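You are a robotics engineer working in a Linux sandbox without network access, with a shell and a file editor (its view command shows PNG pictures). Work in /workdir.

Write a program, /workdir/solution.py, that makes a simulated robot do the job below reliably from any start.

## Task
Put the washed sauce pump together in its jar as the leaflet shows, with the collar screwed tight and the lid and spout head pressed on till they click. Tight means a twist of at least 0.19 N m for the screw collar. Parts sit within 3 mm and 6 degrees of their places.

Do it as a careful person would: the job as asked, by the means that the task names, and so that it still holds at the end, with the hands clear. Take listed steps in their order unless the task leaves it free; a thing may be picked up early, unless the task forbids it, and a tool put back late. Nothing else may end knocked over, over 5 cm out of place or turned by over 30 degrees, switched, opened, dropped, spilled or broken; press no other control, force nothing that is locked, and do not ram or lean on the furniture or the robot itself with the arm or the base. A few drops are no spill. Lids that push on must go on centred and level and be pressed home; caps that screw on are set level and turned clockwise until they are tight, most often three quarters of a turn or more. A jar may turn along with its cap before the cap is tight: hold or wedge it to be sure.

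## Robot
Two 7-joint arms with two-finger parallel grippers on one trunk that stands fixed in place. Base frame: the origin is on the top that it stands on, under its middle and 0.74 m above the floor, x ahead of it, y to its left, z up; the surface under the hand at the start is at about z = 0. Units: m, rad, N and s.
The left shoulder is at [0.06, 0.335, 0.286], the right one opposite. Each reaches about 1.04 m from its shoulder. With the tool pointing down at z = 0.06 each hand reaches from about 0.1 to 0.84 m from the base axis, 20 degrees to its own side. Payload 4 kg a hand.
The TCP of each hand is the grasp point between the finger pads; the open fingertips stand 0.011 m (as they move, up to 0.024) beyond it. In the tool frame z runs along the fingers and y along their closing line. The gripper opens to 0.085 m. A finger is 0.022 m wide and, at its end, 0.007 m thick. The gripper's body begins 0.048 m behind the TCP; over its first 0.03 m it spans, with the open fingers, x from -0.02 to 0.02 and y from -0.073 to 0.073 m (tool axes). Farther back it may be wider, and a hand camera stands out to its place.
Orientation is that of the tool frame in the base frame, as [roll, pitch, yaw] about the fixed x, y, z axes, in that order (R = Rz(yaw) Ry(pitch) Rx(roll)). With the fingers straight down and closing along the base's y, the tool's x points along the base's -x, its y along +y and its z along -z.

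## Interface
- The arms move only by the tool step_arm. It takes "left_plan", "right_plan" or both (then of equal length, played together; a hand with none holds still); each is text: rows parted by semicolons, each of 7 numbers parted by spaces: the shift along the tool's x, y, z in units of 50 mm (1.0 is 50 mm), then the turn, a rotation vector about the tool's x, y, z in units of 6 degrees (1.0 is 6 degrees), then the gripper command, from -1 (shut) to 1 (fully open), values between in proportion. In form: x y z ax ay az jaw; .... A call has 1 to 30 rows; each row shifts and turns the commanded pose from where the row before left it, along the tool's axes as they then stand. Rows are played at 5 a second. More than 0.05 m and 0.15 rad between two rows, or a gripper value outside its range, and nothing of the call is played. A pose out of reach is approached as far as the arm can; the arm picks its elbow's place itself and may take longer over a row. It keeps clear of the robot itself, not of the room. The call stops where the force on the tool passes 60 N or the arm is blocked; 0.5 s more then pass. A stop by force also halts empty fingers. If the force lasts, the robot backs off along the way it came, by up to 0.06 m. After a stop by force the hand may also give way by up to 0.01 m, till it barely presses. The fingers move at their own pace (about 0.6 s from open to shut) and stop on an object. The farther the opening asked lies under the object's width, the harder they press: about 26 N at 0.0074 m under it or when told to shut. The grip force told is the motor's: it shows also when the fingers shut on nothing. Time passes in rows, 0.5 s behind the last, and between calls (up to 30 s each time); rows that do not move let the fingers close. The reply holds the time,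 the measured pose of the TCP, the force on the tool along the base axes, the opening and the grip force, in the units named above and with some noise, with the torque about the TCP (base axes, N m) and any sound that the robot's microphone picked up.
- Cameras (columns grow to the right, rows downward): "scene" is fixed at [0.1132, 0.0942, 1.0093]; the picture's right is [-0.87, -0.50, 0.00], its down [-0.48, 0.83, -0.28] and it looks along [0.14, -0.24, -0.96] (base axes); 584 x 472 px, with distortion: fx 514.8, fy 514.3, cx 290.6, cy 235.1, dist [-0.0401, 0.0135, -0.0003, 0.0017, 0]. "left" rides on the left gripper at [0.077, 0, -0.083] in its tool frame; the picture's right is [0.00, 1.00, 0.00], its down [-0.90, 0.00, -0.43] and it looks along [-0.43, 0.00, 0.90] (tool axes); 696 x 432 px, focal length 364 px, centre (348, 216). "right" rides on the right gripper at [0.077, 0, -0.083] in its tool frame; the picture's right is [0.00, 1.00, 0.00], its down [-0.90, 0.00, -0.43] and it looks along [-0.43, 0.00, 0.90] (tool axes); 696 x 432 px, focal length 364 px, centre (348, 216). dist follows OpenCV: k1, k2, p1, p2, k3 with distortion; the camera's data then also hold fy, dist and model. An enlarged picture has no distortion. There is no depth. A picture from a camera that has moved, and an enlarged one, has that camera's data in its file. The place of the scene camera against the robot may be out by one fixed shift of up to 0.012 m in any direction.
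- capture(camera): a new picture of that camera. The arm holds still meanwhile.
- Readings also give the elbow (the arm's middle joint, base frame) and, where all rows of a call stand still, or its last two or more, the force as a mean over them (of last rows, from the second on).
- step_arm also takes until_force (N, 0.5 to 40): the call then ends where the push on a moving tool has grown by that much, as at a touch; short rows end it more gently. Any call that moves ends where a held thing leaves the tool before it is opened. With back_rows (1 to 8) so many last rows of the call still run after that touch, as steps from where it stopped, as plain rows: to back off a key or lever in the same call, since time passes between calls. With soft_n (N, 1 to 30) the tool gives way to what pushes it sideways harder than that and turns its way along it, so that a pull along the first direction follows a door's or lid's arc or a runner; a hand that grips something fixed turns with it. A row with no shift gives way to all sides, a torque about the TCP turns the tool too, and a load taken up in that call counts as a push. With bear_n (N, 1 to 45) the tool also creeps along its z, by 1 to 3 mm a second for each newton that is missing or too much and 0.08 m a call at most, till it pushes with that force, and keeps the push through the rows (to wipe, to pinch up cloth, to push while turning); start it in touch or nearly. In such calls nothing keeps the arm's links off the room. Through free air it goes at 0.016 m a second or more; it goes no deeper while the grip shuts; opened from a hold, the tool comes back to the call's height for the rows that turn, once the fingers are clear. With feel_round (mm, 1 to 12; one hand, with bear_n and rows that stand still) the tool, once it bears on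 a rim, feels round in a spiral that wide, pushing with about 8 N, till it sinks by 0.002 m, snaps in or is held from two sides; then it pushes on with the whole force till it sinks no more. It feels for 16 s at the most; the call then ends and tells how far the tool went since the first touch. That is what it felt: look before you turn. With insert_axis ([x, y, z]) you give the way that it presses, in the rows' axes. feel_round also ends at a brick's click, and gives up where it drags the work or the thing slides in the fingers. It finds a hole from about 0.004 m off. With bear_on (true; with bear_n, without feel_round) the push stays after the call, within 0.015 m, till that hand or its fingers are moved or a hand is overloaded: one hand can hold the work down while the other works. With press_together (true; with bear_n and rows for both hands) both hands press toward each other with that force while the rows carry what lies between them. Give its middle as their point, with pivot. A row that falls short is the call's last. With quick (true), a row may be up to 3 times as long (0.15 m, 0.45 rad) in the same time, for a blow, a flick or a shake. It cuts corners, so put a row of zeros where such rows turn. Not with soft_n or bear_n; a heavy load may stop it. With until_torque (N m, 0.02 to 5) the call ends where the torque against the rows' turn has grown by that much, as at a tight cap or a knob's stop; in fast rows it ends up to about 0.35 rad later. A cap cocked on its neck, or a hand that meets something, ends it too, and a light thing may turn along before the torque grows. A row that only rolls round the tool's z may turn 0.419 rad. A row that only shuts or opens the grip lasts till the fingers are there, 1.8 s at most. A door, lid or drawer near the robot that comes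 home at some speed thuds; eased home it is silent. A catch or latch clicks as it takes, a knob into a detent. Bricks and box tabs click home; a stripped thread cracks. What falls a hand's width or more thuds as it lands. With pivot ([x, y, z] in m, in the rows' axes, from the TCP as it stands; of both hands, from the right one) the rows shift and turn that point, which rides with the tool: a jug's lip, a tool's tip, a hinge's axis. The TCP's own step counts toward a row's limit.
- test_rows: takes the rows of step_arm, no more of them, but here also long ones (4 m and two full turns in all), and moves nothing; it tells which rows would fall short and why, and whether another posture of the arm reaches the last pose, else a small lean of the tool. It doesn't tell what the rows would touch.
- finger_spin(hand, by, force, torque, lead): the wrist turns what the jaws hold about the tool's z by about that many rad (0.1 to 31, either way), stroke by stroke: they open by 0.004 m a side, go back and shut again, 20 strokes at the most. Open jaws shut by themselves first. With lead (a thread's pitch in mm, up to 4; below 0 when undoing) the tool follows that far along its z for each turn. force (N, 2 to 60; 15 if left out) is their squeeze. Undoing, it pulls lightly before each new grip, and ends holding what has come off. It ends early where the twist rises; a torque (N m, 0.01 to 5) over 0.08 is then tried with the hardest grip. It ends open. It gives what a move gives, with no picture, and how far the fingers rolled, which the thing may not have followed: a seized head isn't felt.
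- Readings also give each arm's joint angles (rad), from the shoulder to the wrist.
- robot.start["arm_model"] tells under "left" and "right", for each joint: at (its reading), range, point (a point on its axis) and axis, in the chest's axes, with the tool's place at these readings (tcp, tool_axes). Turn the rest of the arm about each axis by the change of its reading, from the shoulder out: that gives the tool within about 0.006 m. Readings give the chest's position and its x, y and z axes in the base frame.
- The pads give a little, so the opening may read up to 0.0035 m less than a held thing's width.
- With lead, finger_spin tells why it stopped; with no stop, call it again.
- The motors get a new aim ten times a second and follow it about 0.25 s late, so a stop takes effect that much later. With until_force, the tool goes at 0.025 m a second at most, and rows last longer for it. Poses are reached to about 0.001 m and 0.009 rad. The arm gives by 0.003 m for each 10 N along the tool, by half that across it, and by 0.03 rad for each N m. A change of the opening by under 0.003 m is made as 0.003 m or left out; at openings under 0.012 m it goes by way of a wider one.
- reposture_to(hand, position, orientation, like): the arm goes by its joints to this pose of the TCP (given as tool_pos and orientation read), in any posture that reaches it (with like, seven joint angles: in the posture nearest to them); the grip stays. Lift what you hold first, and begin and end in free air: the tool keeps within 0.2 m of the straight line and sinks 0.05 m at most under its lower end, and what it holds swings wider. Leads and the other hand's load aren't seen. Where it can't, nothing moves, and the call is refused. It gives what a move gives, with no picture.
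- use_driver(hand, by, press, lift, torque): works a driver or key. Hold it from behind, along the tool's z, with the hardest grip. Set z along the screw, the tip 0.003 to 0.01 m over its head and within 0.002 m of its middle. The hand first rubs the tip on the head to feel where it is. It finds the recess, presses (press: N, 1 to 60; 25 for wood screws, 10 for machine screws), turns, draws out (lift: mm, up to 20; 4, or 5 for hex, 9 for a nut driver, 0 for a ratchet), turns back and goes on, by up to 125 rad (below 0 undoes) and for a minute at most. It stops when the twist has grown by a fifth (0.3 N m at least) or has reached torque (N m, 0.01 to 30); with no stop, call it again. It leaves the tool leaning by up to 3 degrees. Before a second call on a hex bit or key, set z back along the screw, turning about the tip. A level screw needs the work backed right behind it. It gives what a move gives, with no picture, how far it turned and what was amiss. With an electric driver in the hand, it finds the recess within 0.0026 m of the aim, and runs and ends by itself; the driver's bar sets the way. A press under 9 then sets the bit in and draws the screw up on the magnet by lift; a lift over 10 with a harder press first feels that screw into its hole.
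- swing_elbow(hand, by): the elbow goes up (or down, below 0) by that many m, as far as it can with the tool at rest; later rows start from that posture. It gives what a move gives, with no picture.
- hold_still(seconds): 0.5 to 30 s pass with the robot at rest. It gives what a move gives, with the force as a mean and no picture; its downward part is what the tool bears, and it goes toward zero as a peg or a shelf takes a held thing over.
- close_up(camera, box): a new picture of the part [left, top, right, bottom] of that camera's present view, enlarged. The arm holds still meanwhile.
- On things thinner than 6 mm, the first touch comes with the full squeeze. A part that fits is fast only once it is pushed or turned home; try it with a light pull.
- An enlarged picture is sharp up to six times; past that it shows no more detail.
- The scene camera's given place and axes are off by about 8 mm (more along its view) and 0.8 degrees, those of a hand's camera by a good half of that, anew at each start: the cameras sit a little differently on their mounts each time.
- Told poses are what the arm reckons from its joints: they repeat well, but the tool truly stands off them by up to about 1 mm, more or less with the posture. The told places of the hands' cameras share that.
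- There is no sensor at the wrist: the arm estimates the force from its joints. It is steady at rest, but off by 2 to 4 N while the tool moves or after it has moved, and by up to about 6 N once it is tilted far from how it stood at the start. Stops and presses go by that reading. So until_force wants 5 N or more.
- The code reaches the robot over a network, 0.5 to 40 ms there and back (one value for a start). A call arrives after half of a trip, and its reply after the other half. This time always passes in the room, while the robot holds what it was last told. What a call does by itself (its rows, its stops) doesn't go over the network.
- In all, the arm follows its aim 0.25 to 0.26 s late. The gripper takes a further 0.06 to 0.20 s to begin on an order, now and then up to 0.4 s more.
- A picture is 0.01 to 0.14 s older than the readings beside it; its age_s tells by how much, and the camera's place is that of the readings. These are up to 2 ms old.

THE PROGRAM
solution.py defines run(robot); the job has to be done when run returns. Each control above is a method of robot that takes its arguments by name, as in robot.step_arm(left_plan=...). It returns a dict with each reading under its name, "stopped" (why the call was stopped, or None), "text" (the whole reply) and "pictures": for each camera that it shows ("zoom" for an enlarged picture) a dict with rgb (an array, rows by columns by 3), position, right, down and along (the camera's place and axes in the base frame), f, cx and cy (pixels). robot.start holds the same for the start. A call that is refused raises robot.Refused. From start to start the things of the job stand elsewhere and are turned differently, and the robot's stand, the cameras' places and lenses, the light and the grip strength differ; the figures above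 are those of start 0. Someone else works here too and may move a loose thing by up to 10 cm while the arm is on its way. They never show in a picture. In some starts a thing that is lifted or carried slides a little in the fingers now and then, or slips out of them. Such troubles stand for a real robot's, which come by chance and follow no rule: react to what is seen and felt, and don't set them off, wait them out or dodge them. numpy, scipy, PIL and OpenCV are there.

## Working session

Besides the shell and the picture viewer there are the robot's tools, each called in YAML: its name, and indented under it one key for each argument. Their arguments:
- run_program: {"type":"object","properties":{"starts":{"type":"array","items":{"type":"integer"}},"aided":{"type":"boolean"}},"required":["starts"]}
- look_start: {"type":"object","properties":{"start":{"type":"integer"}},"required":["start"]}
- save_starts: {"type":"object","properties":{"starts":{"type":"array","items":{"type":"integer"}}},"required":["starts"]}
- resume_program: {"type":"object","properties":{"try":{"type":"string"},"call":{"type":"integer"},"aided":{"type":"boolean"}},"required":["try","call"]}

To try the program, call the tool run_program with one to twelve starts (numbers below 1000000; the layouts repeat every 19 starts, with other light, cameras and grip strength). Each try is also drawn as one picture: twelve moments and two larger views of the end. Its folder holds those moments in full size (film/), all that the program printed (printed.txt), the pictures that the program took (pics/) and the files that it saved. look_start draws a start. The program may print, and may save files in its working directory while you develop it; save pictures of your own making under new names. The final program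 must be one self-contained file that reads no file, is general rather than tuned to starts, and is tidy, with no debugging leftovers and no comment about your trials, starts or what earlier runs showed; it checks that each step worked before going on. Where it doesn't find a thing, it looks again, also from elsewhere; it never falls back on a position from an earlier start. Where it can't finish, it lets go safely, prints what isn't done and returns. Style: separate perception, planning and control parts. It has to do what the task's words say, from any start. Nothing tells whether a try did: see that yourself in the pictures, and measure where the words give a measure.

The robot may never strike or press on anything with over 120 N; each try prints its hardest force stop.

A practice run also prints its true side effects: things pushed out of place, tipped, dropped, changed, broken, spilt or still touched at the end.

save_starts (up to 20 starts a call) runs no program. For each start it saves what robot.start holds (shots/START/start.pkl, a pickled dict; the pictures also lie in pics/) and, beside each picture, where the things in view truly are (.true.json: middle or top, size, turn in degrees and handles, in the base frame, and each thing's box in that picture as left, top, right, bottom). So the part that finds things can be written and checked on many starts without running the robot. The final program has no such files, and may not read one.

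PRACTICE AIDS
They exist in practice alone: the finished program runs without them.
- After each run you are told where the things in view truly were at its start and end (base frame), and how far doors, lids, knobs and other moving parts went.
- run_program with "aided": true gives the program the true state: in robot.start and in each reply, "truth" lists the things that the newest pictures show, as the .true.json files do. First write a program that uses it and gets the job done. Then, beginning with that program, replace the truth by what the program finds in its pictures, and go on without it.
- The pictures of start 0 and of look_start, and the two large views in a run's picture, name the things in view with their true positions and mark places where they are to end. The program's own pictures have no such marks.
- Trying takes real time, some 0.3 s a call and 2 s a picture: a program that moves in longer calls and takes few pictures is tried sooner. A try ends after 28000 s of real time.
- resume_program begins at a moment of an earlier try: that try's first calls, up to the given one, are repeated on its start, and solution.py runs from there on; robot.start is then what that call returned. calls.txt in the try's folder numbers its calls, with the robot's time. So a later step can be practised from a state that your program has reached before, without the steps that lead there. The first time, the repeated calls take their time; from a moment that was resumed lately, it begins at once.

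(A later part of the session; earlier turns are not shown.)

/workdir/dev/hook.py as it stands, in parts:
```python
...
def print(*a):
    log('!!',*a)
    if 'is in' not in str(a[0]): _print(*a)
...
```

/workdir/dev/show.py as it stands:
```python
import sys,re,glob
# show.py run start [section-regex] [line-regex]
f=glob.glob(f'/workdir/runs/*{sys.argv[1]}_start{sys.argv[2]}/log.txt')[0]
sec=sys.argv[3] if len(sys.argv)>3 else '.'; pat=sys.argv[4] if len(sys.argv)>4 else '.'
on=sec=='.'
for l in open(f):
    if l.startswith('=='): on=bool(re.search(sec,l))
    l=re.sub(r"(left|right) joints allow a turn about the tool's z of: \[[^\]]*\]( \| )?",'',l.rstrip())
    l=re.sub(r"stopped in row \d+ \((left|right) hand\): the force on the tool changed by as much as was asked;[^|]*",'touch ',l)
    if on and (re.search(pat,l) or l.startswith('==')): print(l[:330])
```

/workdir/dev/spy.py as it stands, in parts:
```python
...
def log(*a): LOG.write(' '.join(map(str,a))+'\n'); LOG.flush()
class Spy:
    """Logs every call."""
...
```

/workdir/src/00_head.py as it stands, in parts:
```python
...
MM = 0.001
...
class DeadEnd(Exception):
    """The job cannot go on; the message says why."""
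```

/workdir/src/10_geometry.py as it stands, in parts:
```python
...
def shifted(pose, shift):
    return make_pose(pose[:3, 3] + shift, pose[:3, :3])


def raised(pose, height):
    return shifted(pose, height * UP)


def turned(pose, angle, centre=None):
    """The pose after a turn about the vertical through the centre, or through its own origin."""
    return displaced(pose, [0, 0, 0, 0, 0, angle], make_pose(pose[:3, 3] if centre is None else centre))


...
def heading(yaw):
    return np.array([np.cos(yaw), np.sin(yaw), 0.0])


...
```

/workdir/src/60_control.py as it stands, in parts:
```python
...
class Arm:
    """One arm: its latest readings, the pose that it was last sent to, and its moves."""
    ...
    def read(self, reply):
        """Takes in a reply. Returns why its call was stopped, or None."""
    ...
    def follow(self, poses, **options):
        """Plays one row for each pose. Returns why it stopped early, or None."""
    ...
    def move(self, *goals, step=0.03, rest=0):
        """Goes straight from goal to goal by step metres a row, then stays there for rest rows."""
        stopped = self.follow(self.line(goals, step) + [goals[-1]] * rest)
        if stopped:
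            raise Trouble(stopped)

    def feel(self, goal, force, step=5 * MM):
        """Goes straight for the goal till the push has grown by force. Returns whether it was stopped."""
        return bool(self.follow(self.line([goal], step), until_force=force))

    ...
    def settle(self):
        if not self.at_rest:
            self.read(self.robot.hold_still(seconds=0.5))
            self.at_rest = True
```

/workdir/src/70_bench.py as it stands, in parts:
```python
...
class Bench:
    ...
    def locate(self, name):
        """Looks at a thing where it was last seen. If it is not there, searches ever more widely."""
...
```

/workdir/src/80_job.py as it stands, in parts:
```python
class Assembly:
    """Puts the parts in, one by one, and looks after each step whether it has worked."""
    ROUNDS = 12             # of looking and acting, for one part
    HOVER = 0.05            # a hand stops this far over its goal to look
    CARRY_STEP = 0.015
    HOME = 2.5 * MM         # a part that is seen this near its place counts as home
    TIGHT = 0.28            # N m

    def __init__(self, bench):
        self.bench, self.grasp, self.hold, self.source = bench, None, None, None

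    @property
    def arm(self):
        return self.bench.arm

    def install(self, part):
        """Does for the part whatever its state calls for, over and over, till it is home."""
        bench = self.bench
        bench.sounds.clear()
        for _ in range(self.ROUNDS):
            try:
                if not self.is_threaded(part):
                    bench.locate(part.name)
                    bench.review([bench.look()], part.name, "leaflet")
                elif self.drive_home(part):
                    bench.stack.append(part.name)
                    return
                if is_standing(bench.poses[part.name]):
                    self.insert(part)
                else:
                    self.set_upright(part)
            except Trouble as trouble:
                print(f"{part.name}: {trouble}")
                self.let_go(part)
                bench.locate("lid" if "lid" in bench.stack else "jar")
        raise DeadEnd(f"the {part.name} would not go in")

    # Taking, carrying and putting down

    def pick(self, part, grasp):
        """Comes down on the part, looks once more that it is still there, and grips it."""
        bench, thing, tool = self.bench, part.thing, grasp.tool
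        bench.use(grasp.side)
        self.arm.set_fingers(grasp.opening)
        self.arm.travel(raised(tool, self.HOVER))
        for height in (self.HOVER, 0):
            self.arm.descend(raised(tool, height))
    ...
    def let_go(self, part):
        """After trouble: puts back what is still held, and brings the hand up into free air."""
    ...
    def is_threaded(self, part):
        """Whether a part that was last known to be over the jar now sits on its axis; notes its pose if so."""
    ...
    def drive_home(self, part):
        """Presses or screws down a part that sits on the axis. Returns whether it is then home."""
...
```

```bash
cd /workdir && python3 dev/show.py 018 30 'barrel' | cut -c1-220 | head -120
```

```text
== barrel real 205 cpu 56
  171 step l t379.4 p 204.1 94.6 320.0 F 0.0 0.8 0.2 Tz -0.070 w 32.3 g 0  barrel:326 -196 61 y-163 t0
  172 repo l t383.5 p 330.6 440.1 380.3 F -0.3 0.5 -0.6 Tz -0.230 w 32.3 g 0  barrel:326 -196 61 y-163 t0
  173 repo r t386.3 p 324.9 -194.3 320.3 F -0.1 -0.9 0.5 Tz -0.280 w 85.1 g 0  barrel:326 -196 61 y-163 t0
  174 hold r t387.3 p 324.9 -194.5 320.3 F -0.1 -0.8 0.5 Tz -0.290 w 85.1 g 0  barrel:326 -196 61 y-163 t0
   F fit_resting barrel pic 175 sup 0.84 d -0.0 -0.9 0.4 err -1.2 1.1 0.7 tilt 0.2/0 cpu 0.1
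   F rate spout - cpu 0.0
   F rate bush 0.77 cpu 0.1
   F rate ring 0.75 cpu 0.1
   F rate collar - cpu 0.0
   F rate rest 0.56 cpu 0.1
   F rate spring 0.34 cpu 0.2
   F rate plunger 0.34 cpu 0.1
   F rate ball 0.44 cpu 0.0
   F plan_insertion barrel right pitch 0.00/0.00 cost 0.00 open 0.062 to [0.2042 0.0946 0.1494] cpu 1.2
  177 step r t391.2 p 324.9 -194.5 320.3 F -0.1 -0.9 0.5 Tz -0.280 w 62.5 g 0  barrel:326 -196 61 y-163 t0
  178 repo r t396.4 p 325.1 -194.3 319.5 F 0.7 -1.1 -0.1 Tz -0.130 w 62.5 g 0  barrel:326 -196 61 y-163 t0
  179 step r t397.9 p 324.8 -194.6 181.3 F -0.4 -0.8 0.3 Tz -0.230 w 62.0 g 0  barrel:326 -196 61 y-163 t0
  180 hold r t399.0 p 324.3 -194.7 181.6 F -0.5 -0.9 0.0 Tz -0.260 w 62.5 g 0  barrel:326 -196 61 y-163 t0
   F fit_resting barrel pic 181 sup 0.86 d 0.6 -0.0 0.9 err -0.6 1.0 1.5 tilt 0.2/0 cpu 0.1
  182 step r t401.8 p 325.4 -194.3 131.8 F 0.9 -2.2 1.1 Tz -0.100 w 62.0 g 0 {'until_force': 10} barrel:326 -196 61 y-163 t0
  183 hold r t402.8 p 325.5 -194.4 132.2 F 0.9 -2.2 1.1 Tz -0.100 w 62.0 g 0  barrel:326 -196 61 y-163 t0
   F fit_resting barrel pic 184 sup 0.78 d 0.3 -0.0 -0.1 err -0.2 1.0 1.4 tilt 0.3/0 cpu 0.1
  185 step r t403.7 p 326.3 -194.2 132.3 F -0.7 -1.9 0.9 Tz -0.170 w 62.0 g 0  barrel:326 -196 61 y-163 t0
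  186 step r t405.6 p 326.3 -194.2 132.2 F -0.7 -2.0 1.1 Tz -0.170 w 42.0 g 32  barrel:326 -195 61 y-163 t0
  187 hold r t406.6 p 326.3 -194.2 132.2 F -0.7 -2.1 1.1 Tz -0.170 w 42.0 g 33  barrel:326 -195 61 y-163 t0
  188 step r t413.3 p 222.4 54.4 308.5 F 0.1 -3.0 0.3 Tz -0.170 w 42.0 g 33  barrel:222 54 237 y-138 t0
  189 step r t414.6 p 204.8 95.8 307.9 F -0.6 -1.7 -0.1 Tz -0.110 w 42.0 g 33  barrel:205 95 237 y-134 t0
  190 hold r t415.6 p 204.8 95.6 308.1 F -0.6 -1.7 -0.2 Tz -0.110 w 42.0 g 32  barrel:205 95 237 y-134 t0
   F fit_held barrel pic 191 sup 0.77 d -0.3 0.2 0.2 err -0.7 0.2 1.5 tilt 0.1/0 cpu 0.2
   F fit_resting lid pic 192 sup 0.81 d -0.9 -0.0 -0.1 err -0.7 0.4 0.7 tilt 0.1/0 dyaw 0.0 cpu 0.2
  193 step r t417.5 p 205.1 95.8 273.4 F 0.4 -1.4 0.9 Tz -0.270 w 41.6 g 32  barrel:205 95 202 y-128 t0
  194 step r t418.6 p 205.6 95.4 262.2 F -1.3 -0.4 -0.1 Tz -0.220 w 41.6 g 32 {'until_force': 8} barrel:206 94 191 y-128 t0
  195 hold r t419.6 p 205.5 95.5 262.6 F -1.2 -0.5 0.0 Tz -0.230 w 41.6 g 32  barrel:206 94 192 y-128 t0
  196 step r t420.4 p 204.4 95.0 261.1 F -0.6 0.1 0.5 Tz -0.220 w 41.6 g 31  barrel:205 94 190 y-128 t0
  197 hold r t421.4 p 204.5 95.1 261.3 F -0.6 0.1 0.5 Tz -0.220 w 41.6 g 31  barrel:205 94 191 y-128 t0
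  198 step r t422.1 p 205.0 94.6 261.2 F -1.1 -0.5 -0.7 Tz -0.160 w 41.6 g 32  barrel:205 94 191 y-128 t0
  199 step r t425.4 p 205.2 94.7 230.0 F 1.1 -1.2 1.3 Tz -0.210 w 41.6 g 32 {'until_force': 8} barrel:205 94 159 y-128 t0 STOP touch
  200 step r t427.1 p 205.2 94.7 229.9 F 0.6 -1.9 0.8 Tz -0.220 w 61.6 g 0  barrel:205 94 159 y-128 t0
  201 step r t428.2 p 205.1 94.4 271.4 F -0.4 -1.3 -0.5 Tz -0.280 w 61.6 g 0  barrel:205 94 159 y-128 t0
  202 step r t429.2 p 204.9 95.2 320.4 F -0.7 -1.7 -1.1 Tz -0.270 w 61.6 g 0  barrel:205 94 159 y-128 t0
  203 repo r t431.4 p 202.9 94.2 319.8 F -0.5 -1.9 -1.0 Tz -0.320 w 61.6 g 0  barrel:205 94 159 y-128 t0
  204 step r t432.3 p 203.9 93.9 280.4 F -0.2 -1.6 0.9 Tz -0.160 w 61.6 g 0  barrel:205 94 159 y-128 t0
  205 hold r t433.3 p 203.4 93.8 280.6 F -0.5 -1.4 0.6 Tz -0.150 w 61.6 g 0  barrel:205 94 159 y-128 t0
   F fit_threaded barrel pic 206 sup 0.84 d 1.5 1.1 86.5 err -0.1 1.2 2.5 tilt 0.3/0 cpu 0.3
  207 step r t435.6 p 203.5 93.8 280.5 F -0.4 -1.4 0.5 Tz -0.150 w 28.4 g 0  barrel:205 94 159 y-128 t0
  208 step r t436.6 p 203.2 93.5 320.2 F -0.2 -1.0 -1.5 Tz -0.250 w 28.4 g 0  barrel:205 94 159 y-128 t0
  209 repo r t437.3 p 205.5 94.6 320.0 F -1.2 -1.4 -0.5 Tz -0.230 w 28.4 g 0  barrel:205 94 159 y-128 t0
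  210 step r t438.2 p 205.0 95.2 261.3 F -0.4 -1.9 -0.1 Tz -0.100 w 28.4 g 0  barrel:205 94 159 y-128 t0
  211 step r t439.4 p 204.7 94.9 248.4 F 0.5 -0.9 0.8 Tz -0.080 w 28.4 g 0 {'until_force': 8} barrel:205 94 159 y-128 t0
  212 step r t441.6 p 205.0 95.1 242.7 F 0.4 -1.1 1.1 Tz -0.130 w 28.4 g 0 {'until_force': 15} barrel:206 95 159 y-128 t1 STOP touch
  213 step r t442.6 p 204.6 94.6 287.1 F 0.7 -0.9 -1.1 Tz -0.270 w 28.4 g 0  barrel:206 95 159 y-128 t1
  214 step r t443.5 p 204.7 94.7 320.2 F -0.4 0.4 -1.7 Tz -0.410 w 28.4 g 0  barrel:206 95 159 y-128 t1
  215 repo r t444.3 p 203.6 94.6 320.0 F 0.0 0.5 -0.1 Tz -0.340 w 28.4 g 0  barrel:206 95 159 y-128 t1
  216 step r t445.2 p 203.4 94.4 285.7 F 0.2 -0.6 1.1 Tz -0.070 w 28.4 g 0  barrel:206 95 159 y-128 t1
  217 hold r t446.2 p 203.4 94.4 286.2 F 0.2 -0.5 1.2 Tz -0.070 w 28.4 g 0  barrel:206 95 159 y-128 t1
   F fit_threaded barrel pic 218 sup 0.84 d 1.9 1.3 85.7 err -0.7 0.4 1.7 tilt 0.6/1 cpu 0.4
  219 step r t447.6 p 203.9 93.6 320.4 F -0.4 -1.1 -0.6 Tz -0.250 w 28.4 g 0  barrel:206 95 159 y-128 t1
  220 repo r t452.3 p 329.7 -439.8 380.6 F -0.6 -0.5 -0.7 Tz -0.140 w 28.4 g 0  barrel:206 95 159 y-128 t1
  221 repo l t456.6 p 204.9 95.6 319.6 F 0.3 1.0 0.5 Tz -0.120 w 32.3 g 0  barrel:206 95 159 y-128 t1
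  222 hold l t457.7 p 205.1 95.7 319.8 F 0.3 1.0 0.5 Tz -0.130 w 32.3 g 0  barrel:206 95 159 y-128 t1
   F fit_resting barrel pic 223 sup 0.86 d 0.7 -1.3 0.3 err -0.0 -0.9 2.0 tilt 0.6/1 cpu 0.1
   F rate spout 0.54 cpu 0.1
   F rate bush - cpu 0.0
   F rate ring - cpu 0.0
   F rate collar 0.72 cpu 0.1
   F rate rest - cpu 0.0
   F rate spring - cpu 0.0
   F rate plunger - cpu 0.0
   F rate ball - cpu 0.0
   F plan_insertion barrel left pitch 0.01/0.00 cost 0.00 open 0.062 to [0.2034 0.0941 0.1496] cpu 1.2
  225 step l t461.2 p 205.1 95.7 319.7 F 0.3 1.0 0.4 Tz -0.100 w 61.6 g 0  barrel:206 95 159 y-128 t1
  226 repo l t461.9 p 206.7 95.1 319.8 F -0.4 -0.9 0.6 Tz -0.300 w 61.6 g 0  barrel:206 95 159 y-128 t1
  227 step l t462.9 p 206.9 95.0 281.2 F -0.2 0.1 1.2 Tz -0.180 w 61.6 g 0  barrel:206 95 159 y-128 t1
  228 hold l t463.9 p 206.0 94.4 280.7 F 0.1 0.2 0.8 Tz -0.250 w 61.6 g 0  barrel:206 95 159 y-128 t1
   F fit_resting barrel pic 229 sup 0.83 d 0.3 -0.3 0.0 err 0.3 -1.2 2.0 tilt 0.5/1 cpu 0.1
  230 step l t466.7 p 206.7 95.2 231.1 F -0.6 0.1 -0.5 Tz 0.010 w 61.6 g 0 {'until_force': 10} barrel:206 95 159 y-128 t1
  231 hold l t467.8 p 206.8 95.2 231.5 F -0.6 0.2 -0.5 Tz -0.010 w 61.6 g 0  barrel:206 95 159 y-128 t1
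   F fit_resting barrel pic 232 sup 0.75 d -0.2 0.0 0.0 err 0.1 -1.1 2.0 tilt 0.6/1 cpu 0.1
  233 step l t468.6 p 206.8 95.2 231.5 F -0.6 0.2 -0.4 Tz 0.000 w 61.6 g 0  barrel:206 95 159 y-128 t1
  234 step l t470.6 p 206.8 95.1 231.6 F -0.4 0.2 0.0 Tz -0.040 w 41.6 g 33  barrel:206 95 159 y-128 t1
  235 hold l t471.6 p 206.8 95.1 231.6 F -0.4 0.2 -0.1 Tz -0.060 w 41.6 g 33  barrel:206 95 159 y-128 t1
  236 step l t473.7 p 204.0 93.8 308.8 F -1.2 0.6 -1.4 Tz -0.210 w 41.6 g 32  barrel:203 95 236 y-128 t0
  237 hold l t474.7 p 204.0 93.9 308.8 F -1.1 0.7 -1.3 Tz -0.210 w 41.6 g 32  barrel:203 95 236 y-128 t0
   F fit_held barrel pic 238 sup 0.74 d -0.4 1.1 -0.9 err 0.4 -0.7 1.3 tilt 0.6/0 cpu 0.2
   F fit_resting lid pic 239 sup 0.80 d 1.2 -0.0 -0.1 err 0.4 0.4 0.6 tilt 0.1/0 dyaw 0.5 cpu 0.3
  240 step l t476.6 p 206.2 95.3 274.4 F -1.7 2.4 -0.5 Tz -0.050 w 41.6 g 32  barrel:205 95 202 y-128 t0
  241 step l t477.8 p 206.6 94.3 263.7 F -0.9 1.0 0.6 Tz -0.090 w 41.6 g 33 {'until_force': 8} barrel:206 94 191 y-128 t0
  242 hold l t478.8 p 206.6 94.4 263.6 F -1.0 1.1 0.4 Tz -0.080 w 41.6 g 32  barrel:206 94 191 y-128 t0
  243 step l t479.5 p 205.2 95.1 263.5 F -0.1 -0.5 -1.2 Tz -0.130 w 41.6 g 32  barrel:205 95 190 y-128 t0
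  244 hold l t480.5 p 205.3 95.0 263.5 F -0.1 -0.5 -1.2 Tz -0.120 w 41.6 g 33  barrel:205 95 190 y-128 t0
  245 step l t481.2 p 205.4 93.8 263.4 F -0.1 0.2 0.0 Tz -0.130 w 41.6 g 33  barrel:205 94 190 y-128 t0
      ** slid barrel [-1.8  0.8  0.3] tilt 1 1 Fz 0.6 z 0.2319
  246 step l t484.5 p 205.9 93.4 231.9 F 0.1 -0.8 0.6 Tz -0.120 w 41.6 g 33 {'until_force': 8} barrel:205 94 159 y-127 t1 STOP touch
  247 step l t486.4 p 205.8 93.7 231.8 F -0.6 0.0 -0.2 Tz -0.120 w 61.6 g 0  barrel:205 94 159 y-127 t1
  248 step l t487.6 p 205.6 94.0 272.2 F -1.3 0.6 0.2 Tz -0.250 w 61.6 g 0  barrel:205 94 159 y-127 t1
  249 step l t488.5 p 206.1 93.9 320.7 F -0.5 0.8 -0.5 Tz -0.130 w 61.6 g 0  barrel:205 94 159 y-127 t1
  250 repo l t489.4 p 205.1 94.5 320.3 F -0.2 1.2 -0.5 Tz -0.200 w 61.6 g 0  barrel:205 94 159 y-127 t1
  251 step l t490.3 p 204.6 94.4 280.1 F 0.0 -0.1 0.3 Tz -0.170 w 61.6 g 0  barrel:205 94 159 y-127 t1
  252 hold l t491.3 p 204.5 94.2 280.4 F -0.1 -0.1 0.4 Tz -0.160 w 61.6 g 0  barrel:205 94 159 y-127 t1
   F fit_threaded barrel pic 253 sup 0.83 d 1.4 -0.5 86.2 err 1.0 -0.4 2.2 tilt 0.6/1 cpu 0.3
  254 step l t493.6 p 204.5 94.2 280.3 F -0.1 -0.2 0.3 Tz -0.150 w 27.5 g 0  barrel:205 94 159 y-127 t1
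  255 step l t494.5 p 204.3 93.8 320.1 F 0.9 0.1 -0.6 Tz -0.210 w 27.5 g 0  barrel:205 94 159 y-127 t1
  256 repo l t495.3 p 206.3 92.8 319.5 F 0.7 0.6 -0.1 Tz -0.170 w 27.5 g 0  barrel:205 94 159 y-127 t1
  257 step l t496.2 p 206.1 93.1 261.6 F -0.5 -0.4 0.8 Tz -0.130 w 27.5 g 0  barrel:205 94 159 y-127 t1
  258 step l t497.3 p 206.3 93.1 248.2 F -0.4 1.0 0.5 Tz 0.090 w 27.5 g 0 {'until_force': 8} barrel:205 94 159 y-127 t1
  259 step l t499.3 p 206.4 93.0 243.3 F -1.0 0.5 0.9 Tz -0.150 w 27.5 g 0 {'until_force': 15} barrel:206 94 159 y-127 t1 STOP touch
  260 step l t500.2 p 206.3 93.5 287.1 F -0.4 0.6 -1.0 Tz -0.260 w 27.5 g 0  barrel:206 94 159 y-127 t1
  261 step l t501.2 p 206.3 93.2 320.5 F -0.7 0.4 -0.3 Tz -0.210 w 27.5 g 0  barrel:206 94 159 y-127 t1
  262 repo l t502.1 p 204.4 94.4 319.7 F -0.4 0.2 -0.4 Tz -0.020 w 27.5 g 0  barrel:206 94 159 y-127 t1
  263 step l t503.1 p 204.0 94.8 286.5 F 0.1 1.5 0.1 Tz -0.050 w 27.5 g 0  barrel:206 94 159 y-127 t1
  264 hold l t504.1 p 204.4 93.9 286.5 F -0.3 0.0 0.3 Tz -0.170 w 27.5 g 0  barrel:206 94 159 y-127 t1
   F fit_threaded barrel pic 265 sup 0.85 d 1.6 -1.0 86.0 err 0.2 -0.9 2.0 tilt 1.1/1 cpu 0.3
  266 step l t505.4 p 204.2 94.2 320.3 F 0.3 0.5 0.4 Tz -0.220 w 27.5 g 0  barrel:206 94 159 y-127 t1
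  267 repo l t506.2 p 205.8 92.7 319.5 F -1.0 1.0 -0.1 Tz -0.230 w 27.5 g 0  barrel:206 94 159 y-127 t1
  268 hold l t507.2 p 205.8 92.8 319.6 F -0.9 1.1 -0.1 Tz -0.220 w 27.5 g 0  barrel:206 94 159 y-127 t1
   F fit_resting barrel pic 269 sup 0.85 d 0.2 -0.1 0.2 err 0.3 -1.0 2.1 tilt 1.1/1 cpu 0.1
   F rate spout 0.57 cpu 0.1
   F rate bush - cpu 0.0
   F rate ring - cpu 0.0Exception ignored on flushing sys.stdout:
BrokenPipeError: [Errno 32] Broken pipe
```

```bash
cd /workdir && ls runs | tail -40 && python3 dev/show.py 018 32 'barrel' | cut -c1-200 | tail -30
```

```text
006_start22
006_start23
006_start24
006_start25
006_start26
006_start27
006_start28
006_start29
007_start12
007_start3
008_start12
008_start3
009_start0
009_start1
009_start10
009_start11
009_start13
009_start2
009_start4
009_start5
009_start6
009_start7
009_start8
009_start9
010_start1
011_start1
012_start1
013_start1
014_start30
014_start31
015_start30
015_start31
016_start30
016_start31
017_start30
017_start31
017_start32
018_start30
018_start31
018_start32
  148 repo r t363.6 p 544.9 -114.2 320.0 F 1.0 1.0 -1.2 Tz -0.070 w 61.9 g 0  barrel:545 -114 61 y156 t0  head pan, tilt: [0.356, 1.098]
  149 step r t365.2 p 544.3 -114.2 180.2 F -0.5 -0.3 0.1 Tz 0.290 w 62.3 g 0  barrel:545 -114 61 y156 t0  head pan, tilt: [0.356, 1.098]
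  150 hold r t366.2 p 544.1 -114.2 180.7 F -0.5 -0.5 0.2 Tz 0.310 w 61.9 g 0  barrel:545 -114 61 y156 t0  head pan, tilt: [0.356, 1.098]
   F fit_resting barrel pic 151 sup 0.76 d 0.4 0.3 0.2 err 0.1 -0.1 0.7 tilt 0.2/0 cpu 0.1
  152 step r t369.1 p 544.3 -114.2 131.5 F 1.4 0.2 0.6 Tz 0.030 w 61.9 g 0 {'until_force': 10} barrel:545 -114 61 y156 t0  head pan, tilt: [0.356, 1.098]
  153 hold r t370.1 p 544.4 -114.2 131.5 F 1.4 0.2 0.6 Tz 0.030 w 61.9 g 0  barrel:545 -114 61 y156 t0  head pan, tilt: [0.356, 1.098]
   F fit_resting barrel pic 154 sup 0.72 d 0.1 0.1 -0.2 err 0.2 -0.0 0.6 tilt 0.3/0 cpu 0.1
  155 step r t371.0 p 544.4 -114.2 131.5 F 1.4 0.2 0.7 Tz 0.030 w 61.9 g 0  barrel:545 -114 61 y156 t0  head pan, tilt: [0.356, 1.098]
  156 step r t373.0 p 544.4 -114.2 131.6 F 1.4 0.2 0.8 Tz 0.030 w 41.8 g 23  barrel:545 -114 61 y156 t0  head pan, tilt: [0.356, 1.098]
  157 hold r t374.0 p 544.4 -114.2 131.6 F 1.3 0.2 0.8 Tz 0.030 w 41.8 g 23  barrel:545 -114 61 y156 t0  head pan, tilt: [0.356, 1.098]
  158 step r t380.6 p 419.3 107.2 306.7 F -0.4 0.7 -2.1 Tz 0.080 w 41.8 g 22  barrel:419 107 236 y-174 t0  head pan, tilt: [0.356, 1.098]
  159 hold r t381.6 p 419.2 107.1 306.9 F -0.4 0.7 -2.2 Tz 0.090 w 41.8 g 23  barrel:419 107 237 y-174 t0  head pan, tilt: [0.356, 1.098]
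   F fit_held barrel pic 160 sup 0.74 d -0.1 -0.1 -0.2 err 0.5 0.6 -0.3 tilt 0.3/0 cpu 0.3
   F fit_resting lid pic 161 sup 0.81 d 0.9 -0.7 -0.0 err 0.8 -0.5 -0.4 tilt 0.2/0 dyaw -0.3 cpu 0.3
  162 step r t383.6 p 420.8 106.7 272.3 F 0.3 1.5 0.4 Tz 0.320 w 41.8 g 22  barrel:421 107 202 y-174 t0  head pan, tilt: [0.356, 1.098]
  163 step r t384.8 p 420.9 106.7 261.3 F -0.2 1.0 1.7 Tz 0.180 w 41.8 g 23 {'until_force': 8} barrel:421 107 191 y-174 t0  head pan, tilt: [0.356, 1.098]
  164 hold r t385.8 p 420.9 106.7 261.4 F -0.2 1.0 1.6 Tz 0.180 w 41.8 g 23  barrel:421 107 191 y-174 t0  head pan, tilt: [0.356, 1.098]
  165 step r t386.5 p 420.9 106.7 261.4 F -0.2 1.1 1.7 Tz 0.180 w 41.8 g 23  barrel:421 107 191 y-174 t0  head pan, tilt: [0.356, 1.098]
  166 hold r t387.5 p 420.9 106.7 261.4 F -0.2 1.0 1.6 Tz 0.170 w 41.8 g 23  barrel:421 107 191 y-174 t0  head pan, tilt: [0.356, 1.098]
  167 step r t388.3 p 421.8 107.2 260.2 F -0.1 -0.2 1.5 Tz 0.180 w 41.8 g 23  barrel:421 108 190 y-174 t1  head pan, tilt: [0.356, 1.098]
  168 step r t394.9 p 421.4 107.0 170.8 F 1.4 0.3 -0.3 Tz 0.220 w 41.8 g 22 {'until_force': 8} barrel:421 108 100 y-174 t1  head pan, tilt: [0.356, 1.098]
  169 step r t396.9 p 421.0 107.2 148.8 F 1.7 2.0 -0.2 Tz 0.370 w 41.8 g 23 {'until_force': 8} barrel:421 108 78 y-174 t1  head pan, tilt: [0.356, 1.098]
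  170 step r t398.6 p 421.1 107.1 149.8 F 1.0 1.0 0.6 Tz 0.210 w 61.6 g 0  barrel:421 108 75 y-173 t0  head pan, tilt: [0.356, 1.098]
  171 step r t399.7 p 421.0 106.9 191.0 F 1.0 0.0 -0.2 Tz -0.020 w 61.6 g 0  barrel:421 108 75 y-173 t0  head pan, tilt: [0.356, 1.098]
  172 step r t401.2 p 421.4 106.8 320.7 F -0.8 0.7 0.2 Tz 0.090 w 61.6 g 0  barrel:421 108 75 y-173 t0  head pan, tilt: [0.356, 1.098]
  173 repo r t402.3 p 421.5 106.5 319.8 F -0.4 1.3 0.6 Tz 0.040 w 61.6 g 0  barrel:421 108 75 y-173 t0  head pan, tilt: [0.356, 1.098]
  174 step r t403.9 p 421.2 106.6 198.4 F 0.9 -0.8 -0.5 Tz 0.100 w 61.6 g 0  barrel:421 108 75 y-173 t0  head pan, tilt: [0.356, 1.098]
  175 hold r t404.9 p 421.1 106.6 198.8 F 0.9 -0.8 -0.8 Tz 0.110 w 61.6 g 0  barrel:421 108 75 y-173 t0  head pan, tilt: [0.356, 1.098]
   F fit_threaded barrel pic 176 sup 0.85 d 1.4 1.5 1.6 err 1.5 0.3 1.6 tilt 0.4/0 cpu 0.1
!! The barrel is in.
```

```bash
cd /workdir && sed -n 196,201p runs/018_start30/calls.txt | cut -c1-200; cat dev/build.py; ls dev; grep -l . runs/009*/log.txt | head -3; python3 dev/show.py 018 30 'barrel' 'STOP|fit_held|lid pic' | cut -c1-200
```

```text
196 420.4 s step_arm
197 421.4 s hold_still
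198 422.1 s step_arm
199 425.4 s step_arm
200 427.1 s step_arm
201 428.2 s step_arm
import glob,sys
# build.py [extra files...] -> solution.py
parts=[open(f).read() for f in sorted(glob.glob('/workdir/src/*.py'))]+[open(f).read() for f in sys.argv[1:]]
src='\n\n\n'.join(p.strip('\n') for p in parts)+'\n'
compile(src,'solution.py','exec')
open('/workdir/solution.py','w').write(src)
print(len(src.split('\n')),'lines')
ba.py
build.py
cal.pkl
e1.py
e2.py
e3.py
e4.py
e5.py
e6.py
explib.py
hook.py
kin0.py
lib.py
mont.py
ov.py
pic.py
prof.py
show.py
spy.py
t1.py
t10.py
t11.py
t12.py
t13.py
t14.py
t15.py
t16.py
t17.py
t18.py
t19.py
t2.py
t3.py
t4.py
t5.py
t6.py
t7.py
t8.py
t9.py
runs/009_start0/log.txt
runs/009_start1/log.txt
runs/009_start10/log.txt
== barrel real 205 cpu 56
   F fit_held barrel pic 191 sup 0.77 d -0.3 0.2 0.2 err -0.7 0.2 1.5 tilt 0.1/0 cpu 0.2
   F fit_resting lid pic 192 sup 0.81 d -0.9 -0.0 -0.1 err -0.7 0.4 0.7 tilt 0.1/0 dyaw 0.0 cpu 0.2
  199 step r t425.4 p 205.2 94.7 230.0 F 1.1 -1.2 1.3 Tz -0.210 w 41.6 g 32 {'until_force': 8} barrel:205 94 159 y-128 t0 STOP touch
  212 step r t441.6 p 205.0 95.1 242.7 F 0.4 -1.1 1.1 Tz -0.130 w 28.4 g 0 {'until_force': 15} barrel:206 95 159 y-128 t1 STOP touch
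   F fit_held barrel pic 238 sup 0.74 d -0.4 1.1 -0.9 err 0.4 -0.7 1.3 tilt 0.6/0 cpu 0.2
   F fit_resting lid pic 239 sup 0.80 d 1.2 -0.0 -0.1 err 0.4 0.4 0.6 tilt 0.1/0 dyaw 0.5 cpu 0.3
  246 step l t484.5 p 205.9 93.4 231.9 F 0.1 -0.8 0.6 Tz -0.120 w 41.6 g 33 {'until_force': 8} barrel:205 94 159 y-127 t1 STOP touch
  259 step l t499.3 p 206.4 93.0 243.3 F -1.0 0.5 0.9 Tz -0.150 w 27.5 g 0 {'until_force': 15} barrel:206 94 159 y-127 t1 STOP touch
   F fit_held barrel pic 284 sup 0.74 d -1.2 1.7 -1.1 err 0.1 -0.1 1.4 tilt 1.4/1 cpu 0.2
   F fit_resting lid pic 285 sup 0.80 d 0.6 1.2 -0.0 err 1.0 0.7 0.7 tilt 0.1/0 dyaw -0.1 cpu 0.2
  292 step l t534.0 p 206.1 95.1 232.4 F -1.0 0.7 1.1 Tz -0.010 w 41.6 g 33 {'until_force': 8} barrel:205 96 159 y-126 t0 STOP touch
  305 step l t549.2 p 206.6 95.1 243.3 F -0.1 1.6 1.5 Tz -0.140 w 28.4 g 0 {'until_force': 15} barrel:206 95 159 y-126 t0 STOP touch
   F fit_held barrel pic 330 sup 0.74 d -1.8 2.8 -1.2 err 0.6 0.0 1.1 tilt 2.8/3 cpu 0.2
   F fit_resting lid pic 331 sup 0.82 d -1.1 1.6 -0.2 err -0.1 0.3 0.5 tilt 0.1/0 dyaw 0.1 cpu 0.3
  338 step l t583.5 p 204.9 97.0 231.6 F 0.0 -0.5 -0.5 Tz 0.120 w 40.5 g 31 {'until_force': 8} barrel:205 97 159 y-121 t0 STOP touch
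  352 step l t607.0 p 204.8 97.2 159.6 F 0.1 0.4 1.7 Tz -0.150 w 27.5 g 0 {'until_force': 15} barrel:204 97 75 y-116 t0 STOP touch
   F fit_held barrel pic 377 sup 0.71 d -1.2 2.6 -2.4 err 0.6 -0.1 1.9 tilt 0.7/0 cpu 0.3
   F fit_resting lid pic 378 sup 0.81 d -0.0 0.5 -0.1 err -0.1 0.8 0.6 tilt 0.1/0 dyaw 0.2 cpu 0.3
```

```bash
cd /workdir && cat > dev/e7.py <<'EOF'
def run(robot):
    R=Spy(robot); R.watch=['barrel','jar']; R.side='right'
    arm=Arm(R,'right',[]); arm.asked_opening=0
    p0=arm.pose.copy()
    def recatch():
        arm.move(raised(p0,0.012),step=5*MM); arm.settle()
        t=arm.feel(raised(p0,-0.02),8,step=3*MM); log('!! recatch',t,arm.pose[:3,3]); return t
    log('!! A feel_round')
    arm.follow([arm.aim]*3,bear_n=8,feel_round=2); log('!! ->',arm.pose[:3,3])
    recatch()
    log('!! B circle with bear')
    c=arm.aim.copy()
    arm.follow([shifted(c,r*MM*heading(a)) for r,a in zip(np.linspace(0.3,1.2,16),np.linspace(0,4*np.pi,16))]+[c],bear_n=5); log('!! ->',arm.pose[:3,3])
    recatch()
    log('!! C twist with bear')
    c=arm.aim.copy()
    arm.follow([turned(c,a) for a in (0.1,0.2,0.1,0,-0.1,-0.2,-0.1,0)],bear_n=6); log('!! ->',arm.pose[:3,3])
    for r in (0.7,1.4):
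      for a in np.arange(6)*np.pi/3:
        q=shifted(p0,r*MM*heading(a))
        arm.move(raised(q,0.006),step=5*MM); arm.settle(); f=arm.force.copy()
        t=arm.feel(raised(q,-0.012),8,step=3*MM); log('!! probe',r,np.degrees(a),t,arm.pose[:3,3],f)
EOF
python3 dev/build.py dev/spy.py dev/e7.py
```

```text
1731 lines
```

resume_program:
  try: "018_start30"
  call: 199
  aided: true

```text
start 30: the program ran to its end; ended at 501 s after 45 calls; force stops 0; side effects: pump barrel is still touched; picture: runs/019_start30/film.png
truly, at the start (base frame, m): sauce jar middle [0.205, 0.094, 0.05], turned 9.0 degrees; pump barrel middle [0.326, -0.196, 0.061], turned -163.0 degrees; valve ball middle [0.425, -0.14, 0.009], turned -142.0 degrees; pump spring middle [0.095, -0.201, 0.029], turned -164.0 degrees; pump plunger middle [0.4, -0.204, 0.048], turned -77.0 degrees; guide bush middle [0.396, -0.052, 0.009], turned -80.0 degrees; portion ring middle [0.467, 0.027, 0.008], turned 123.0 degrees; jar lid middle [0.243, 0.316, 0.017], turned 160.0 degrees; screw collar middle [0.437, 0.205, 0.018], turned 78.0 degrees; spout head middle [0.38, 0.081, 0.016], turned -33.0 degrees; leaflet middle [0.638, 0.055, 0.133], turned -90.0 degrees; ball rest middle [0.259, -0.085, 0.01], turned -90.0 degrees
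truly, at the end (base frame, m): sauce jar middle [0.206, 0.093, 0.05], turned 8.0 degrees; pump barrel middle [0.206, 0.094, 0.151], turned -121.0 degrees; valve ball middle [0.425, -0.14, 0.009], turned -142.0 degrees; pump spring middle [0.095, -0.201, 0.029], turned -164.0 degrees; pump plunger middle [0.4, -0.204, 0.048], turned -77.0 degrees; guide bush middle [0.396, -0.052, 0.009], turned -80.0 degrees; portion ring middle [0.467, 0.027, 0.008], turned 123.0 degrees; jar lid middle [0.206, 0.093, 0.109], turned 98.0 degrees; screw collar middle [0.437, 0.205, 0.018], turned 78.0 degrees; spout head middle [0.38, 0.081, 0.016], turned -33.0 degrees; ball rest middle [0.259, -0.085, 0.01], turned -90.0 degrees; leaflet middle [0.638, 0.055, 0.133], turned -90.0 degrees
```

```bash
cd /workdir && python3 dev/show.py 019 30 | cut -c1-330
```

```text
!! A feel_round
  1 step r t442.5 p 205.0 93.6 223.3 F 0.9 -2.3 7.2 Tz -0.250 w 40.7 g 28 {'bear_n': 8, 'feel_round': 2} barrel:205 94 154 y-121 t1 jar:205 94 50 y9 t0  the right tool went since the first touch: [-0.0003, -0.0013, -0.0065]
!! -> [0.205  0.0936 0.2233]
  2 step r t443.6 p 203.9 92.1 231.9 F 0.9 -0.1 -1.5 Tz -0.270 w 40.7 g 29  barrel:204 93 163 y-120 t2 jar:205 94 50 y9 t0
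  3 hold r t444.6 p 204.0 92.4 231.5 F 0.9 -1.9 0.2 Tz -0.210 w 40.7 g 29  barrel:205 93 162 y-120 t2 jar:205 94 50 y9 t0
  4 step r t446.2 p 204.9 93.0 223.0 F 2.4 -0.6 -3.2 Tz -0.100 w 40.7 g 29 {'until_force': 8} barrel:205 94 154 y-120 t1 jar:205 94 50 y9 t0 STOP touch
!! recatch True [0.2049 0.093  0.223 ]
!! B circle with bear
  5 step r t450.2 p 204.7 92.9 221.9 F 1.0 -0.9 5.9 Tz -0.190 w 40.7 g 28 {'bear_n': 5} barrel:205 94 153 y-120 t1 jar:205 94 50 y9 t0
!! -> [0.2047 0.0929 0.2219]
  6 step r t451.5 p 204.9 94.1 239.0 F -0.2 -4.1 -0.3 Tz -0.410 w 40.7 g 29  barrel:205 94 170 y-122 t0 jar:206 93 50 y8 t0
  7 hold r t452.5 p 204.7 94.2 238.2 F -1.2 -4.2 0.6 Tz -0.320 w 40.7 g 29  barrel:205 94 169 y-122 t0 jar:206 93 50 y8 t0
  8 step r t454.2 p 204.7 94.5 228.2 F 1.9 0.4 -1.4 Tz -0.120 w 40.7 g 29 {'until_force': 8} barrel:205 94 159 y-122 t1 jar:206 93 50 y8 t0 STOP touch
!! recatch True [0.2047 0.0945 0.2282]
!! C twist with bear
      ** slid barrel [-2.4  0.9 -0.1] tilt 1 0 Fz 4.6 z 0.2212
  9 step r t456.3 p 205.1 94.2 221.2 F 3.1 -2.2 4.6 Tz -0.040 w 40.7 g 29 {'bear_n': 6} barrel:205 93 152 y-122 t0 jar:206 93 50 y8 t0
!! -> [0.2051 0.0942 0.2212]
  10 step r t457.2 p 205.4 94.1 224.6 F 0.4 -3.3 -4.7 Tz -0.190 w 40.7 g 29  barrel:206 93 155 y-122 t0 jar:206 93 50 y8 t0
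  11 hold r t458.2 p 205.4 94.5 226.4 F 0.3 -3.1 -3.3 Tz -0.210 w 40.7 g 29  barrel:206 94 157 y-122 t0 jar:206 93 50 y8 t0
  12 step r t459.5 p 205.4 95.2 224.0 F 0.5 -1.7 -2.7 Tz -0.190 w 40.7 g 28 {'until_force': 8} barrel:206 94 155 y-121 t1 jar:206 93 50 y8 t0 STOP touch
!! probe 0.7 0.0 True [0.2054 0.0952 0.224 ] [ 0.3 -3.1 -3.3]
  13 step r t460.6 p 204.9 95.0 236.9 F 1.6 -1.8 -1.7 Tz -0.280 w 40.7 g 29  barrel:205 94 168 y-121 t0 jar:206 93 50 y8 t0
  14 hold r t461.6 p 205.0 95.0 236.6 F 1.5 -1.7 -1.3 Tz -0.270 w 40.7 g 29  barrel:205 94 167 y-121 t0 jar:206 93 50 y8 t0
  15 step r t463.5 p 205.4 95.1 222.9 F 0.9 -1.0 -2.9 Tz -0.070 w 40.7 g 29 {'until_force': 8} barrel:206 94 154 y-121 t1 jar:206 93 50 y8 t0 STOP touch
!! probe 0.7 59.99999999999999 True [0.2054 0.0951 0.2229] [ 1.5 -1.7 -1.3]
  16 step r t464.6 p 204.7 95.5 237.2 F 0.2 -1.2 -1.9 Tz -0.190 w 40.7 g 29  barrel:205 94 168 y-121 t1 jar:206 93 50 y8 t0
  17 hold r t465.6 p 204.9 95.7 236.6 F 0.3 -1.1 -2.0 Tz -0.180 w 40.7 g 28  barrel:205 94 167 y-121 t1 jar:206 93 50 y8 t0
  18 step r t467.4 p 205.1 95.4 224.1 F 0.7 -1.5 0.3 Tz -0.130 w 40.7 g 28 {'until_force': 8} barrel:206 94 155 y-121 t1 jar:206 93 50 y8 t0 STOP touch
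!! probe 0.7 119.99999999999999 True [0.2051 0.0954 0.2241] [ 0.3 -1.1 -2. ]
  19 step r t468.6 p 204.3 95.0 236.6 F 2.2 -1.2 -3.3 Tz -0.170 w 40.7 g 29  barrel:205 94 167 y-121 t1 jar:206 93 50 y8 t0
  20 hold r t469.6 p 204.3 95.0 236.7 F 2.2 -1.3 -3.3 Tz -0.160 w 40.7 g 29  barrel:205 94 167 y-121 t1 jar:206 93 50 y8 t0
  21 step r t471.1 p 204.3 95.0 229.5 F 2.5 -1.3 -0.9 Tz -0.140 w 40.7 g 29 {'until_force': 8} barrel:205 94 160 y-121 t1 jar:206 93 50 y8 t0 STOP touch
!! probe 0.7 180.0 True [0.2043 0.095  0.2295] [ 2.2 -1.3 -3.3]
  22 step r t472.0 p 204.5 94.6 235.7 F 2.9 -0.3 -0.9 Tz -0.240 w 40.7 g 28  barrel:205 94 166 y-121 t1 jar:206 93 50 y8 t0
  23 hold r t473.0 p 204.4 94.4 235.7 F 2.9 -0.4 -0.9 Tz -0.260 w 40.7 g 28  barrel:205 93 166 y-121 t0 jar:206 93 50 y8 t0
  24 step r t474.7 p 204.9 94.4 219.7 F 1.8 -0.7 5.6 Tz 0.030 w 40.7 g 29 {'until_force': 8} barrel:205 94 150 y-121 t0 jar:206 93 50 y8 t0
!! probe 0.7 239.99999999999997 False [0.2049 0.0944 0.2197] [ 2.9 -0.4 -0.9]
      ** slid barrel [ 2.2 -0.   0. ] tilt 0 1 Fz -2.1 z 0.2352
  25 step r t476.1 p 204.5 93.7 235.2 F -0.2 -2.8 -2.1 Tz -0.270 w 40.7 g 28  barrel:205 94 166 y-121 t1 jar:206 93 50 y8 t0
  26 hold r t477.1 p 204.9 93.7 235.3 F -0.6 -3.2 -2.0 Tz -0.260 w 40.7 g 29  barrel:205 94 166 y-121 t1 jar:206 93 50 y8 t0
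  27 step r t478.5 p 205.1 93.7 228.7 F -0.8 -2.0 0.8 Tz -0.160 w 40.7 g 29 {'until_force': 8} barrel:205 94 159 y-121 t1 jar:206 93 50 y8 t0 STOP touch
!! probe 0.7 300.0 True [0.2051 0.0937 0.2287] [-0.6 -3.2 -2. ]
  28 step r t479.4 p 205.6 94.8 235.7 F -1.4 -2.7 -3.2 Tz -0.200 w 40.7 g 29  barrel:206 94 166 y-121 t0 jar:206 93 50 y8 t0
  29 hold r t480.4 p 205.8 94.9 235.8 F -1.8 -2.7 -3.1 Tz -0.210 w 40.7 g 28  barrel:206 94 166 y-121 t0 jar:206 93 50 y8 t0
      ** slid barrel [-2.   0.6 -0.2] tilt 1 1 Fz -0.3 z 0.229
  30 step r t481.9 p 205.5 95.4 229.0 F 0.3 -1.8 -0.3 Tz -0.170 w 40.7 g 29 {'until_force': 8} barrel:206 94 160 y-121 t1 jar:206 93 50 y8 t0 STOP touch
!! probe 1.4 0.0 True [0.2055 0.0954 0.229 ] [-1.8 -2.7 -3.1]
  31 step r t482.8 p 205.8 95.6 235.3 F -3.1 -1.7 -2.0 Tz -0.080 w 40.7 g 29  barrel:206 94 166 y-121 t1 jar:206 93 50 y8 t0
  32 hold r t483.8 p 206.0 95.7 235.3 F -3.4 -1.8 -1.5 Tz -0.080 w 40.7 g 29  barrel:206 94 166 y-121 t1 jar:206 93 50 y8 t0
  33 step r t485.2 p 205.7 95.9 229.3 F -0.7 -1.7 0.9 Tz -0.080 w 40.5 g 28 {'until_force': 8} barrel:206 94 160 y-121 t1 jar:206 93 50 y8 t0 STOP touch
!! probe 1.4 59.99999999999999 True [0.2057 0.0959 0.2293] [-3.4 -1.8 -1.5]
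  34 step r t486.2 p 204.9 96.1 235.8 F 0.1 0.2 -0.4 Tz -0.170 w 40.5 g 28  barrel:205 95 166 y-121 t1 jar:206 93 50 y8 t0
  35 hold r t487.2 p 204.8 95.9 235.8 F 0.1 0.3 -0.3 Tz -0.170 w 40.5 g 29  barrel:205 95 166 y-121 t1 jar:206 93 50 y8 t0
  36 step r t489.0 p 205.1 95.8 222.9 F -0.8 -0.7 -2.8 Tz -0.180 w 40.5 g 29 {'until_force': 8} barrel:206 94 154 y-121 t1 jar:206 93 50 y8 t0 STOP touch
!! probe 1.4 119.99999999999999 True [0.2051 0.0958 0.2229] [ 0.1  0.3 -0.3]
  37 step r t490.1 p 204.2 95.8 237.1 F 2.6 -0.7 -0.4 Tz -0.320 w 40.5 g 29  barrel:205 94 168 y-121 t1 jar:206 93 50 y8 t0
  38 hold r t491.1 p 204.1 95.7 237.1 F 2.6 -0.7 -0.2 Tz -0.320 w 40.5 g 28  barrel:205 94 168 y-121 t1 jar:206 93 50 y8 t0
  39 step r t492.9 p 204.6 95.5 222.2 F 2.5 -0.2 5.2 Tz -0.030 w 40.5 g 29 {'until_force': 8} barrel:205 94 153 y-121 t1 jar:206 93 50 y8 t0
!! probe 1.4 180.0 False [0.2046 0.0955 0.2222] [ 2.6 -0.7 -0.2]
  40 step r t494.2 p 203.9 94.4 237.4 F 1.5 -0.7 -1.0 Tz -0.310 w 40.5 g 29  barrel:205 94 168 y-121 t1 jar:206 93 50 y8 t0
  41 hold r t495.2 p 204.1 94.4 237.4 F 1.3 -0.7 -0.3 Tz -0.310 w 40.5 g 29  barrel:205 94 168 y-121 t1 jar:206 93 50 y8 t0
  42 step r t496.9 p 204.6 94.6 220.2 F 2.5 -1.1 4.8 Tz -0.330 w 40.5 g 28 {'until_force': 8} barrel:205 94 151 y-121 t1 jar:206 93 50 y8 t0
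!! probe 1.4 239.99999999999997 False [0.2046 0.0946 0.2202] [ 1.3 -0.7 -0.3]
  43 step r t498.2 p 205.7 94.5 237.8 F 0.6 -0.3 -0.7 Tz -0.440 w 40.5 g 28  barrel:206 94 168 y-121 t0 jar:206 93 50 y8 t0
  44 hold r t499.3 p 205.8 94.5 237.5 F 0.5 -0.3 -0.7 Tz -0.430 w 40.5 g 29  barrel:206 94 168 y-121 t0 jar:206 93 50 y8 t0
  45 step r t501.0 p 205.4 94.6 220.3 F -0.5 -2.4 4.3 Tz -0.300 w 40.5 g 28 {'until_force': 8} barrel:206 94 151 y-121 t0 jar:206 93 50 y8 t0
!! probe 1.4 300.0 False [0.2054 0.0946 0.2203] [ 0.5 -0.3 -0.7]
```

```bash
cd /workdir && for d in runs/009* runs/01[4-8]*; do echo "$d: $(grep -h "until_force" $d/log.txt | grep -E 'barrel:[-0-9]+ [-0-9]+ (7[0-9]|8[0-9]|9[0-9]|1[0-6][0-9]) ' | sed -E 's/.* p ([^F]*)F ([^T]*)Tz.*(barrel:[^t]*t[0-9]+).*(STOP.....|$)/\2 \3 \4/' | head -3 | tr '\n' '|')  $(grep -h -oE 'lid:[-0-9]+ [-0-9]+ 1(09|10) y[-0-9]+' $d/log.txt | tail -1)"; done 2>/dev/null | cut -c1-260; grep -h -m3 -E "barrel" runs/009_start0/log.txt | cut -c1-250
```

```text
runs/009_start0: -1.2 -2.5 2.3  barrel:410 -96 81 y-33 t1 |  lid:410 -96 109 y2
runs/009_start1: -1.1 1.6 0.7  barrel:277 47 80 y-122 t0 |  lid:277 47 109 y169
runs/009_start10: -1.6 1.4 -0.7  barrel:243 -22 155 y64 t1 |  lid:243 -22 109 y74
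runs/009_start11: 0.4 0.4 -0.2  barrel:205 94 81 y-163 t0 |  lid:205 94 109 y-170
runs/009_start13: -1.1 0.1 1.4  barrel:421 108 81 y156 t0 |  lid:421 108 109 y-114
runs/009_start2: 2.2 -2.3 -0.4  barrel:368 10 159 y-26 t1 |  lid:368 10 109 y-98
runs/009_start4: 1.0 -0.1 -1.8  barrel:362 89 81 y143 t0 |  lid:362 89 109 y176
runs/009_start5: -1.2 0.2 -0.3  barrel:332 124 150 y116 t1 |  lid:332 124 109 y-103
runs/009_start6: -2.7 2.3 2.4  barrel:221 73 82 y-28 t0 |  lid:221 73 109 y173
runs/009_start7: -1.0 0.4 1.0  barrel:299 -48 80 y81 t1 |  lid:299 -49 109 y169
runs/009_start8: -1.6 -0.8 1.1  barrel:282 -2 81 y-120 t0 |  lid:282 -2 109 y-97
runs/009_start9: -3.0 -3.0 2.5  barrel:385 0 82 y26 t1 |  lid:385 1 109 y-11
runs/014_start30:   
runs/014_start31:   
runs/015_start30:   
runs/015_start31:   
runs/016_start30: -0.2 0.1 0.8  barrel:205 95 149 y-134 t2 |0.7 0.0 0.5  barrel:205 95 149 y-134 t2 |0.2 -0.6 1.2  barrel:205 94 75 y-141 t0 |  lid:205 94 109 y99
runs/016_start31: -2.7 1.9 3.2  barrel:457 86 101 y114 t0 |-3.3 2.2 1.3  barrel:458 86 81 y115 t1 |-1.6 -2.1 1.2  barrel:457 86 75 y115 t0 |  lid:457 86 109 y-3
runs/017_start30: -0.7 0.6 1.0  barrel:205 94 103 y-133 t0 |0.8 -1.0 0.7  barrel:205 94 83 y-133 t0 |  lid:205 94 109 y99
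runs/017_start31: -3.9 -1.0 0.4  barrel:457 86 101 y114 t0 |-4.3 -0.8 1.8  barrel:457 86 80 y114 t0 |  lid:457 86 109 y-3
runs/017_start32: 0.9 -0.2 0.9  barrel:421 108 103 y-168 t0 |0.1 -0.6 0.5  barrel:421 108 80 y-168 t0 |  lid:421 108 109 y-115
runs/018_start30: 1.1 -1.2 1.3  barrel:205 94 159 y-128 t0 |0.5 -0.9 0.8  barrel:205 94 159 y-128 t0 |0.4 -1.1 1.1  barrel:206 95 159 y-128 t1 |  lid:205 94 109 y99
runs/018_start31: -3.4 -2.2 1.9  barrel:457 86 100 y114 t1 |-3.4 -2.4 3.8  barrel:457 86 79 y114 t1 |  lid:457 86 109 y-4
runs/018_start32: 1.4 0.3 -0.3  barrel:421 108 100 y-174 t1 |1.7 2.0 -0.2  barrel:421 108 78 y-174 t1 |  lid:421 108 109 y-114
== barrel 0
  29 repo l t60.4 p 329.8 460.3 359.6 F 0.3 -1.2 -0.1 Tz -0.060 w 64.5 g 0  barrel:349 -364 61 y-33 t0  
  30 repo r t66.1 p 349.2 -363.8 319.9 F -1.5 -3.1 -2.1 Tz -0.300 w 85.3 g 0  barrel:349 -364 61 y-33 t0  
```

```bash
cd /workdir && python3 - <<'EOF'
import re
p='src/80_job.py'; s=open(p).read()

s=s.replace('''    HOME = 2.5 * MM         # a part that is seen this near its place counts as home
''','''    HOME = 2 * MM           # a part that is seen or felt this near its place counts as home
''')

old=s[s.index('    def install(self, part):'):s.index('    # Taking, carrying and putting down')]
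new='''    def install(self, part):
        """Does for the part whatever its state calls for, over and over, till it is home."""
        self.bench.sounds.clear()
        troubled = False
        for _ in range(self.ROUNDS):
            try:
                if troubled:
                    self.let_go(part)
                    self.bench.locate_stack()
                troubled = False
                if self.advance(part):
                    return
            except Trouble as trouble:
                print(f"{part.name}: {trouble}")
                troubled = True
        raise DeadEnd(f"the {part.name} would not go in")

    def advance(self, part):
        """Looks where the part is and takes it one step further. Returns whether it is home."""
        bench = self.bench
        if bench.is_over_jar(part.name) and not self.is_threaded(part):
            bench.locate_stack()
            if not self.is_threaded(part):
                bench.locate(part.name)
        elif not bench.is_over_jar(part.name):
            bench.locate(part.name)
        elif self.drive_home(part):
            return True
        return False

'''
open('/tmp/dummy','w').write(new)
EOF
sed -n 1,5p src/80_job.py
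```

```text
class Assembly:
    """Puts the parts in, one by one, and looks after each step whether it has worked."""
    ROUNDS = 12             # of looking and acting, for one part
    HOVER = 0.05            # a hand stops this far over its goal to look
    CARRY_STEP = 0.015
```

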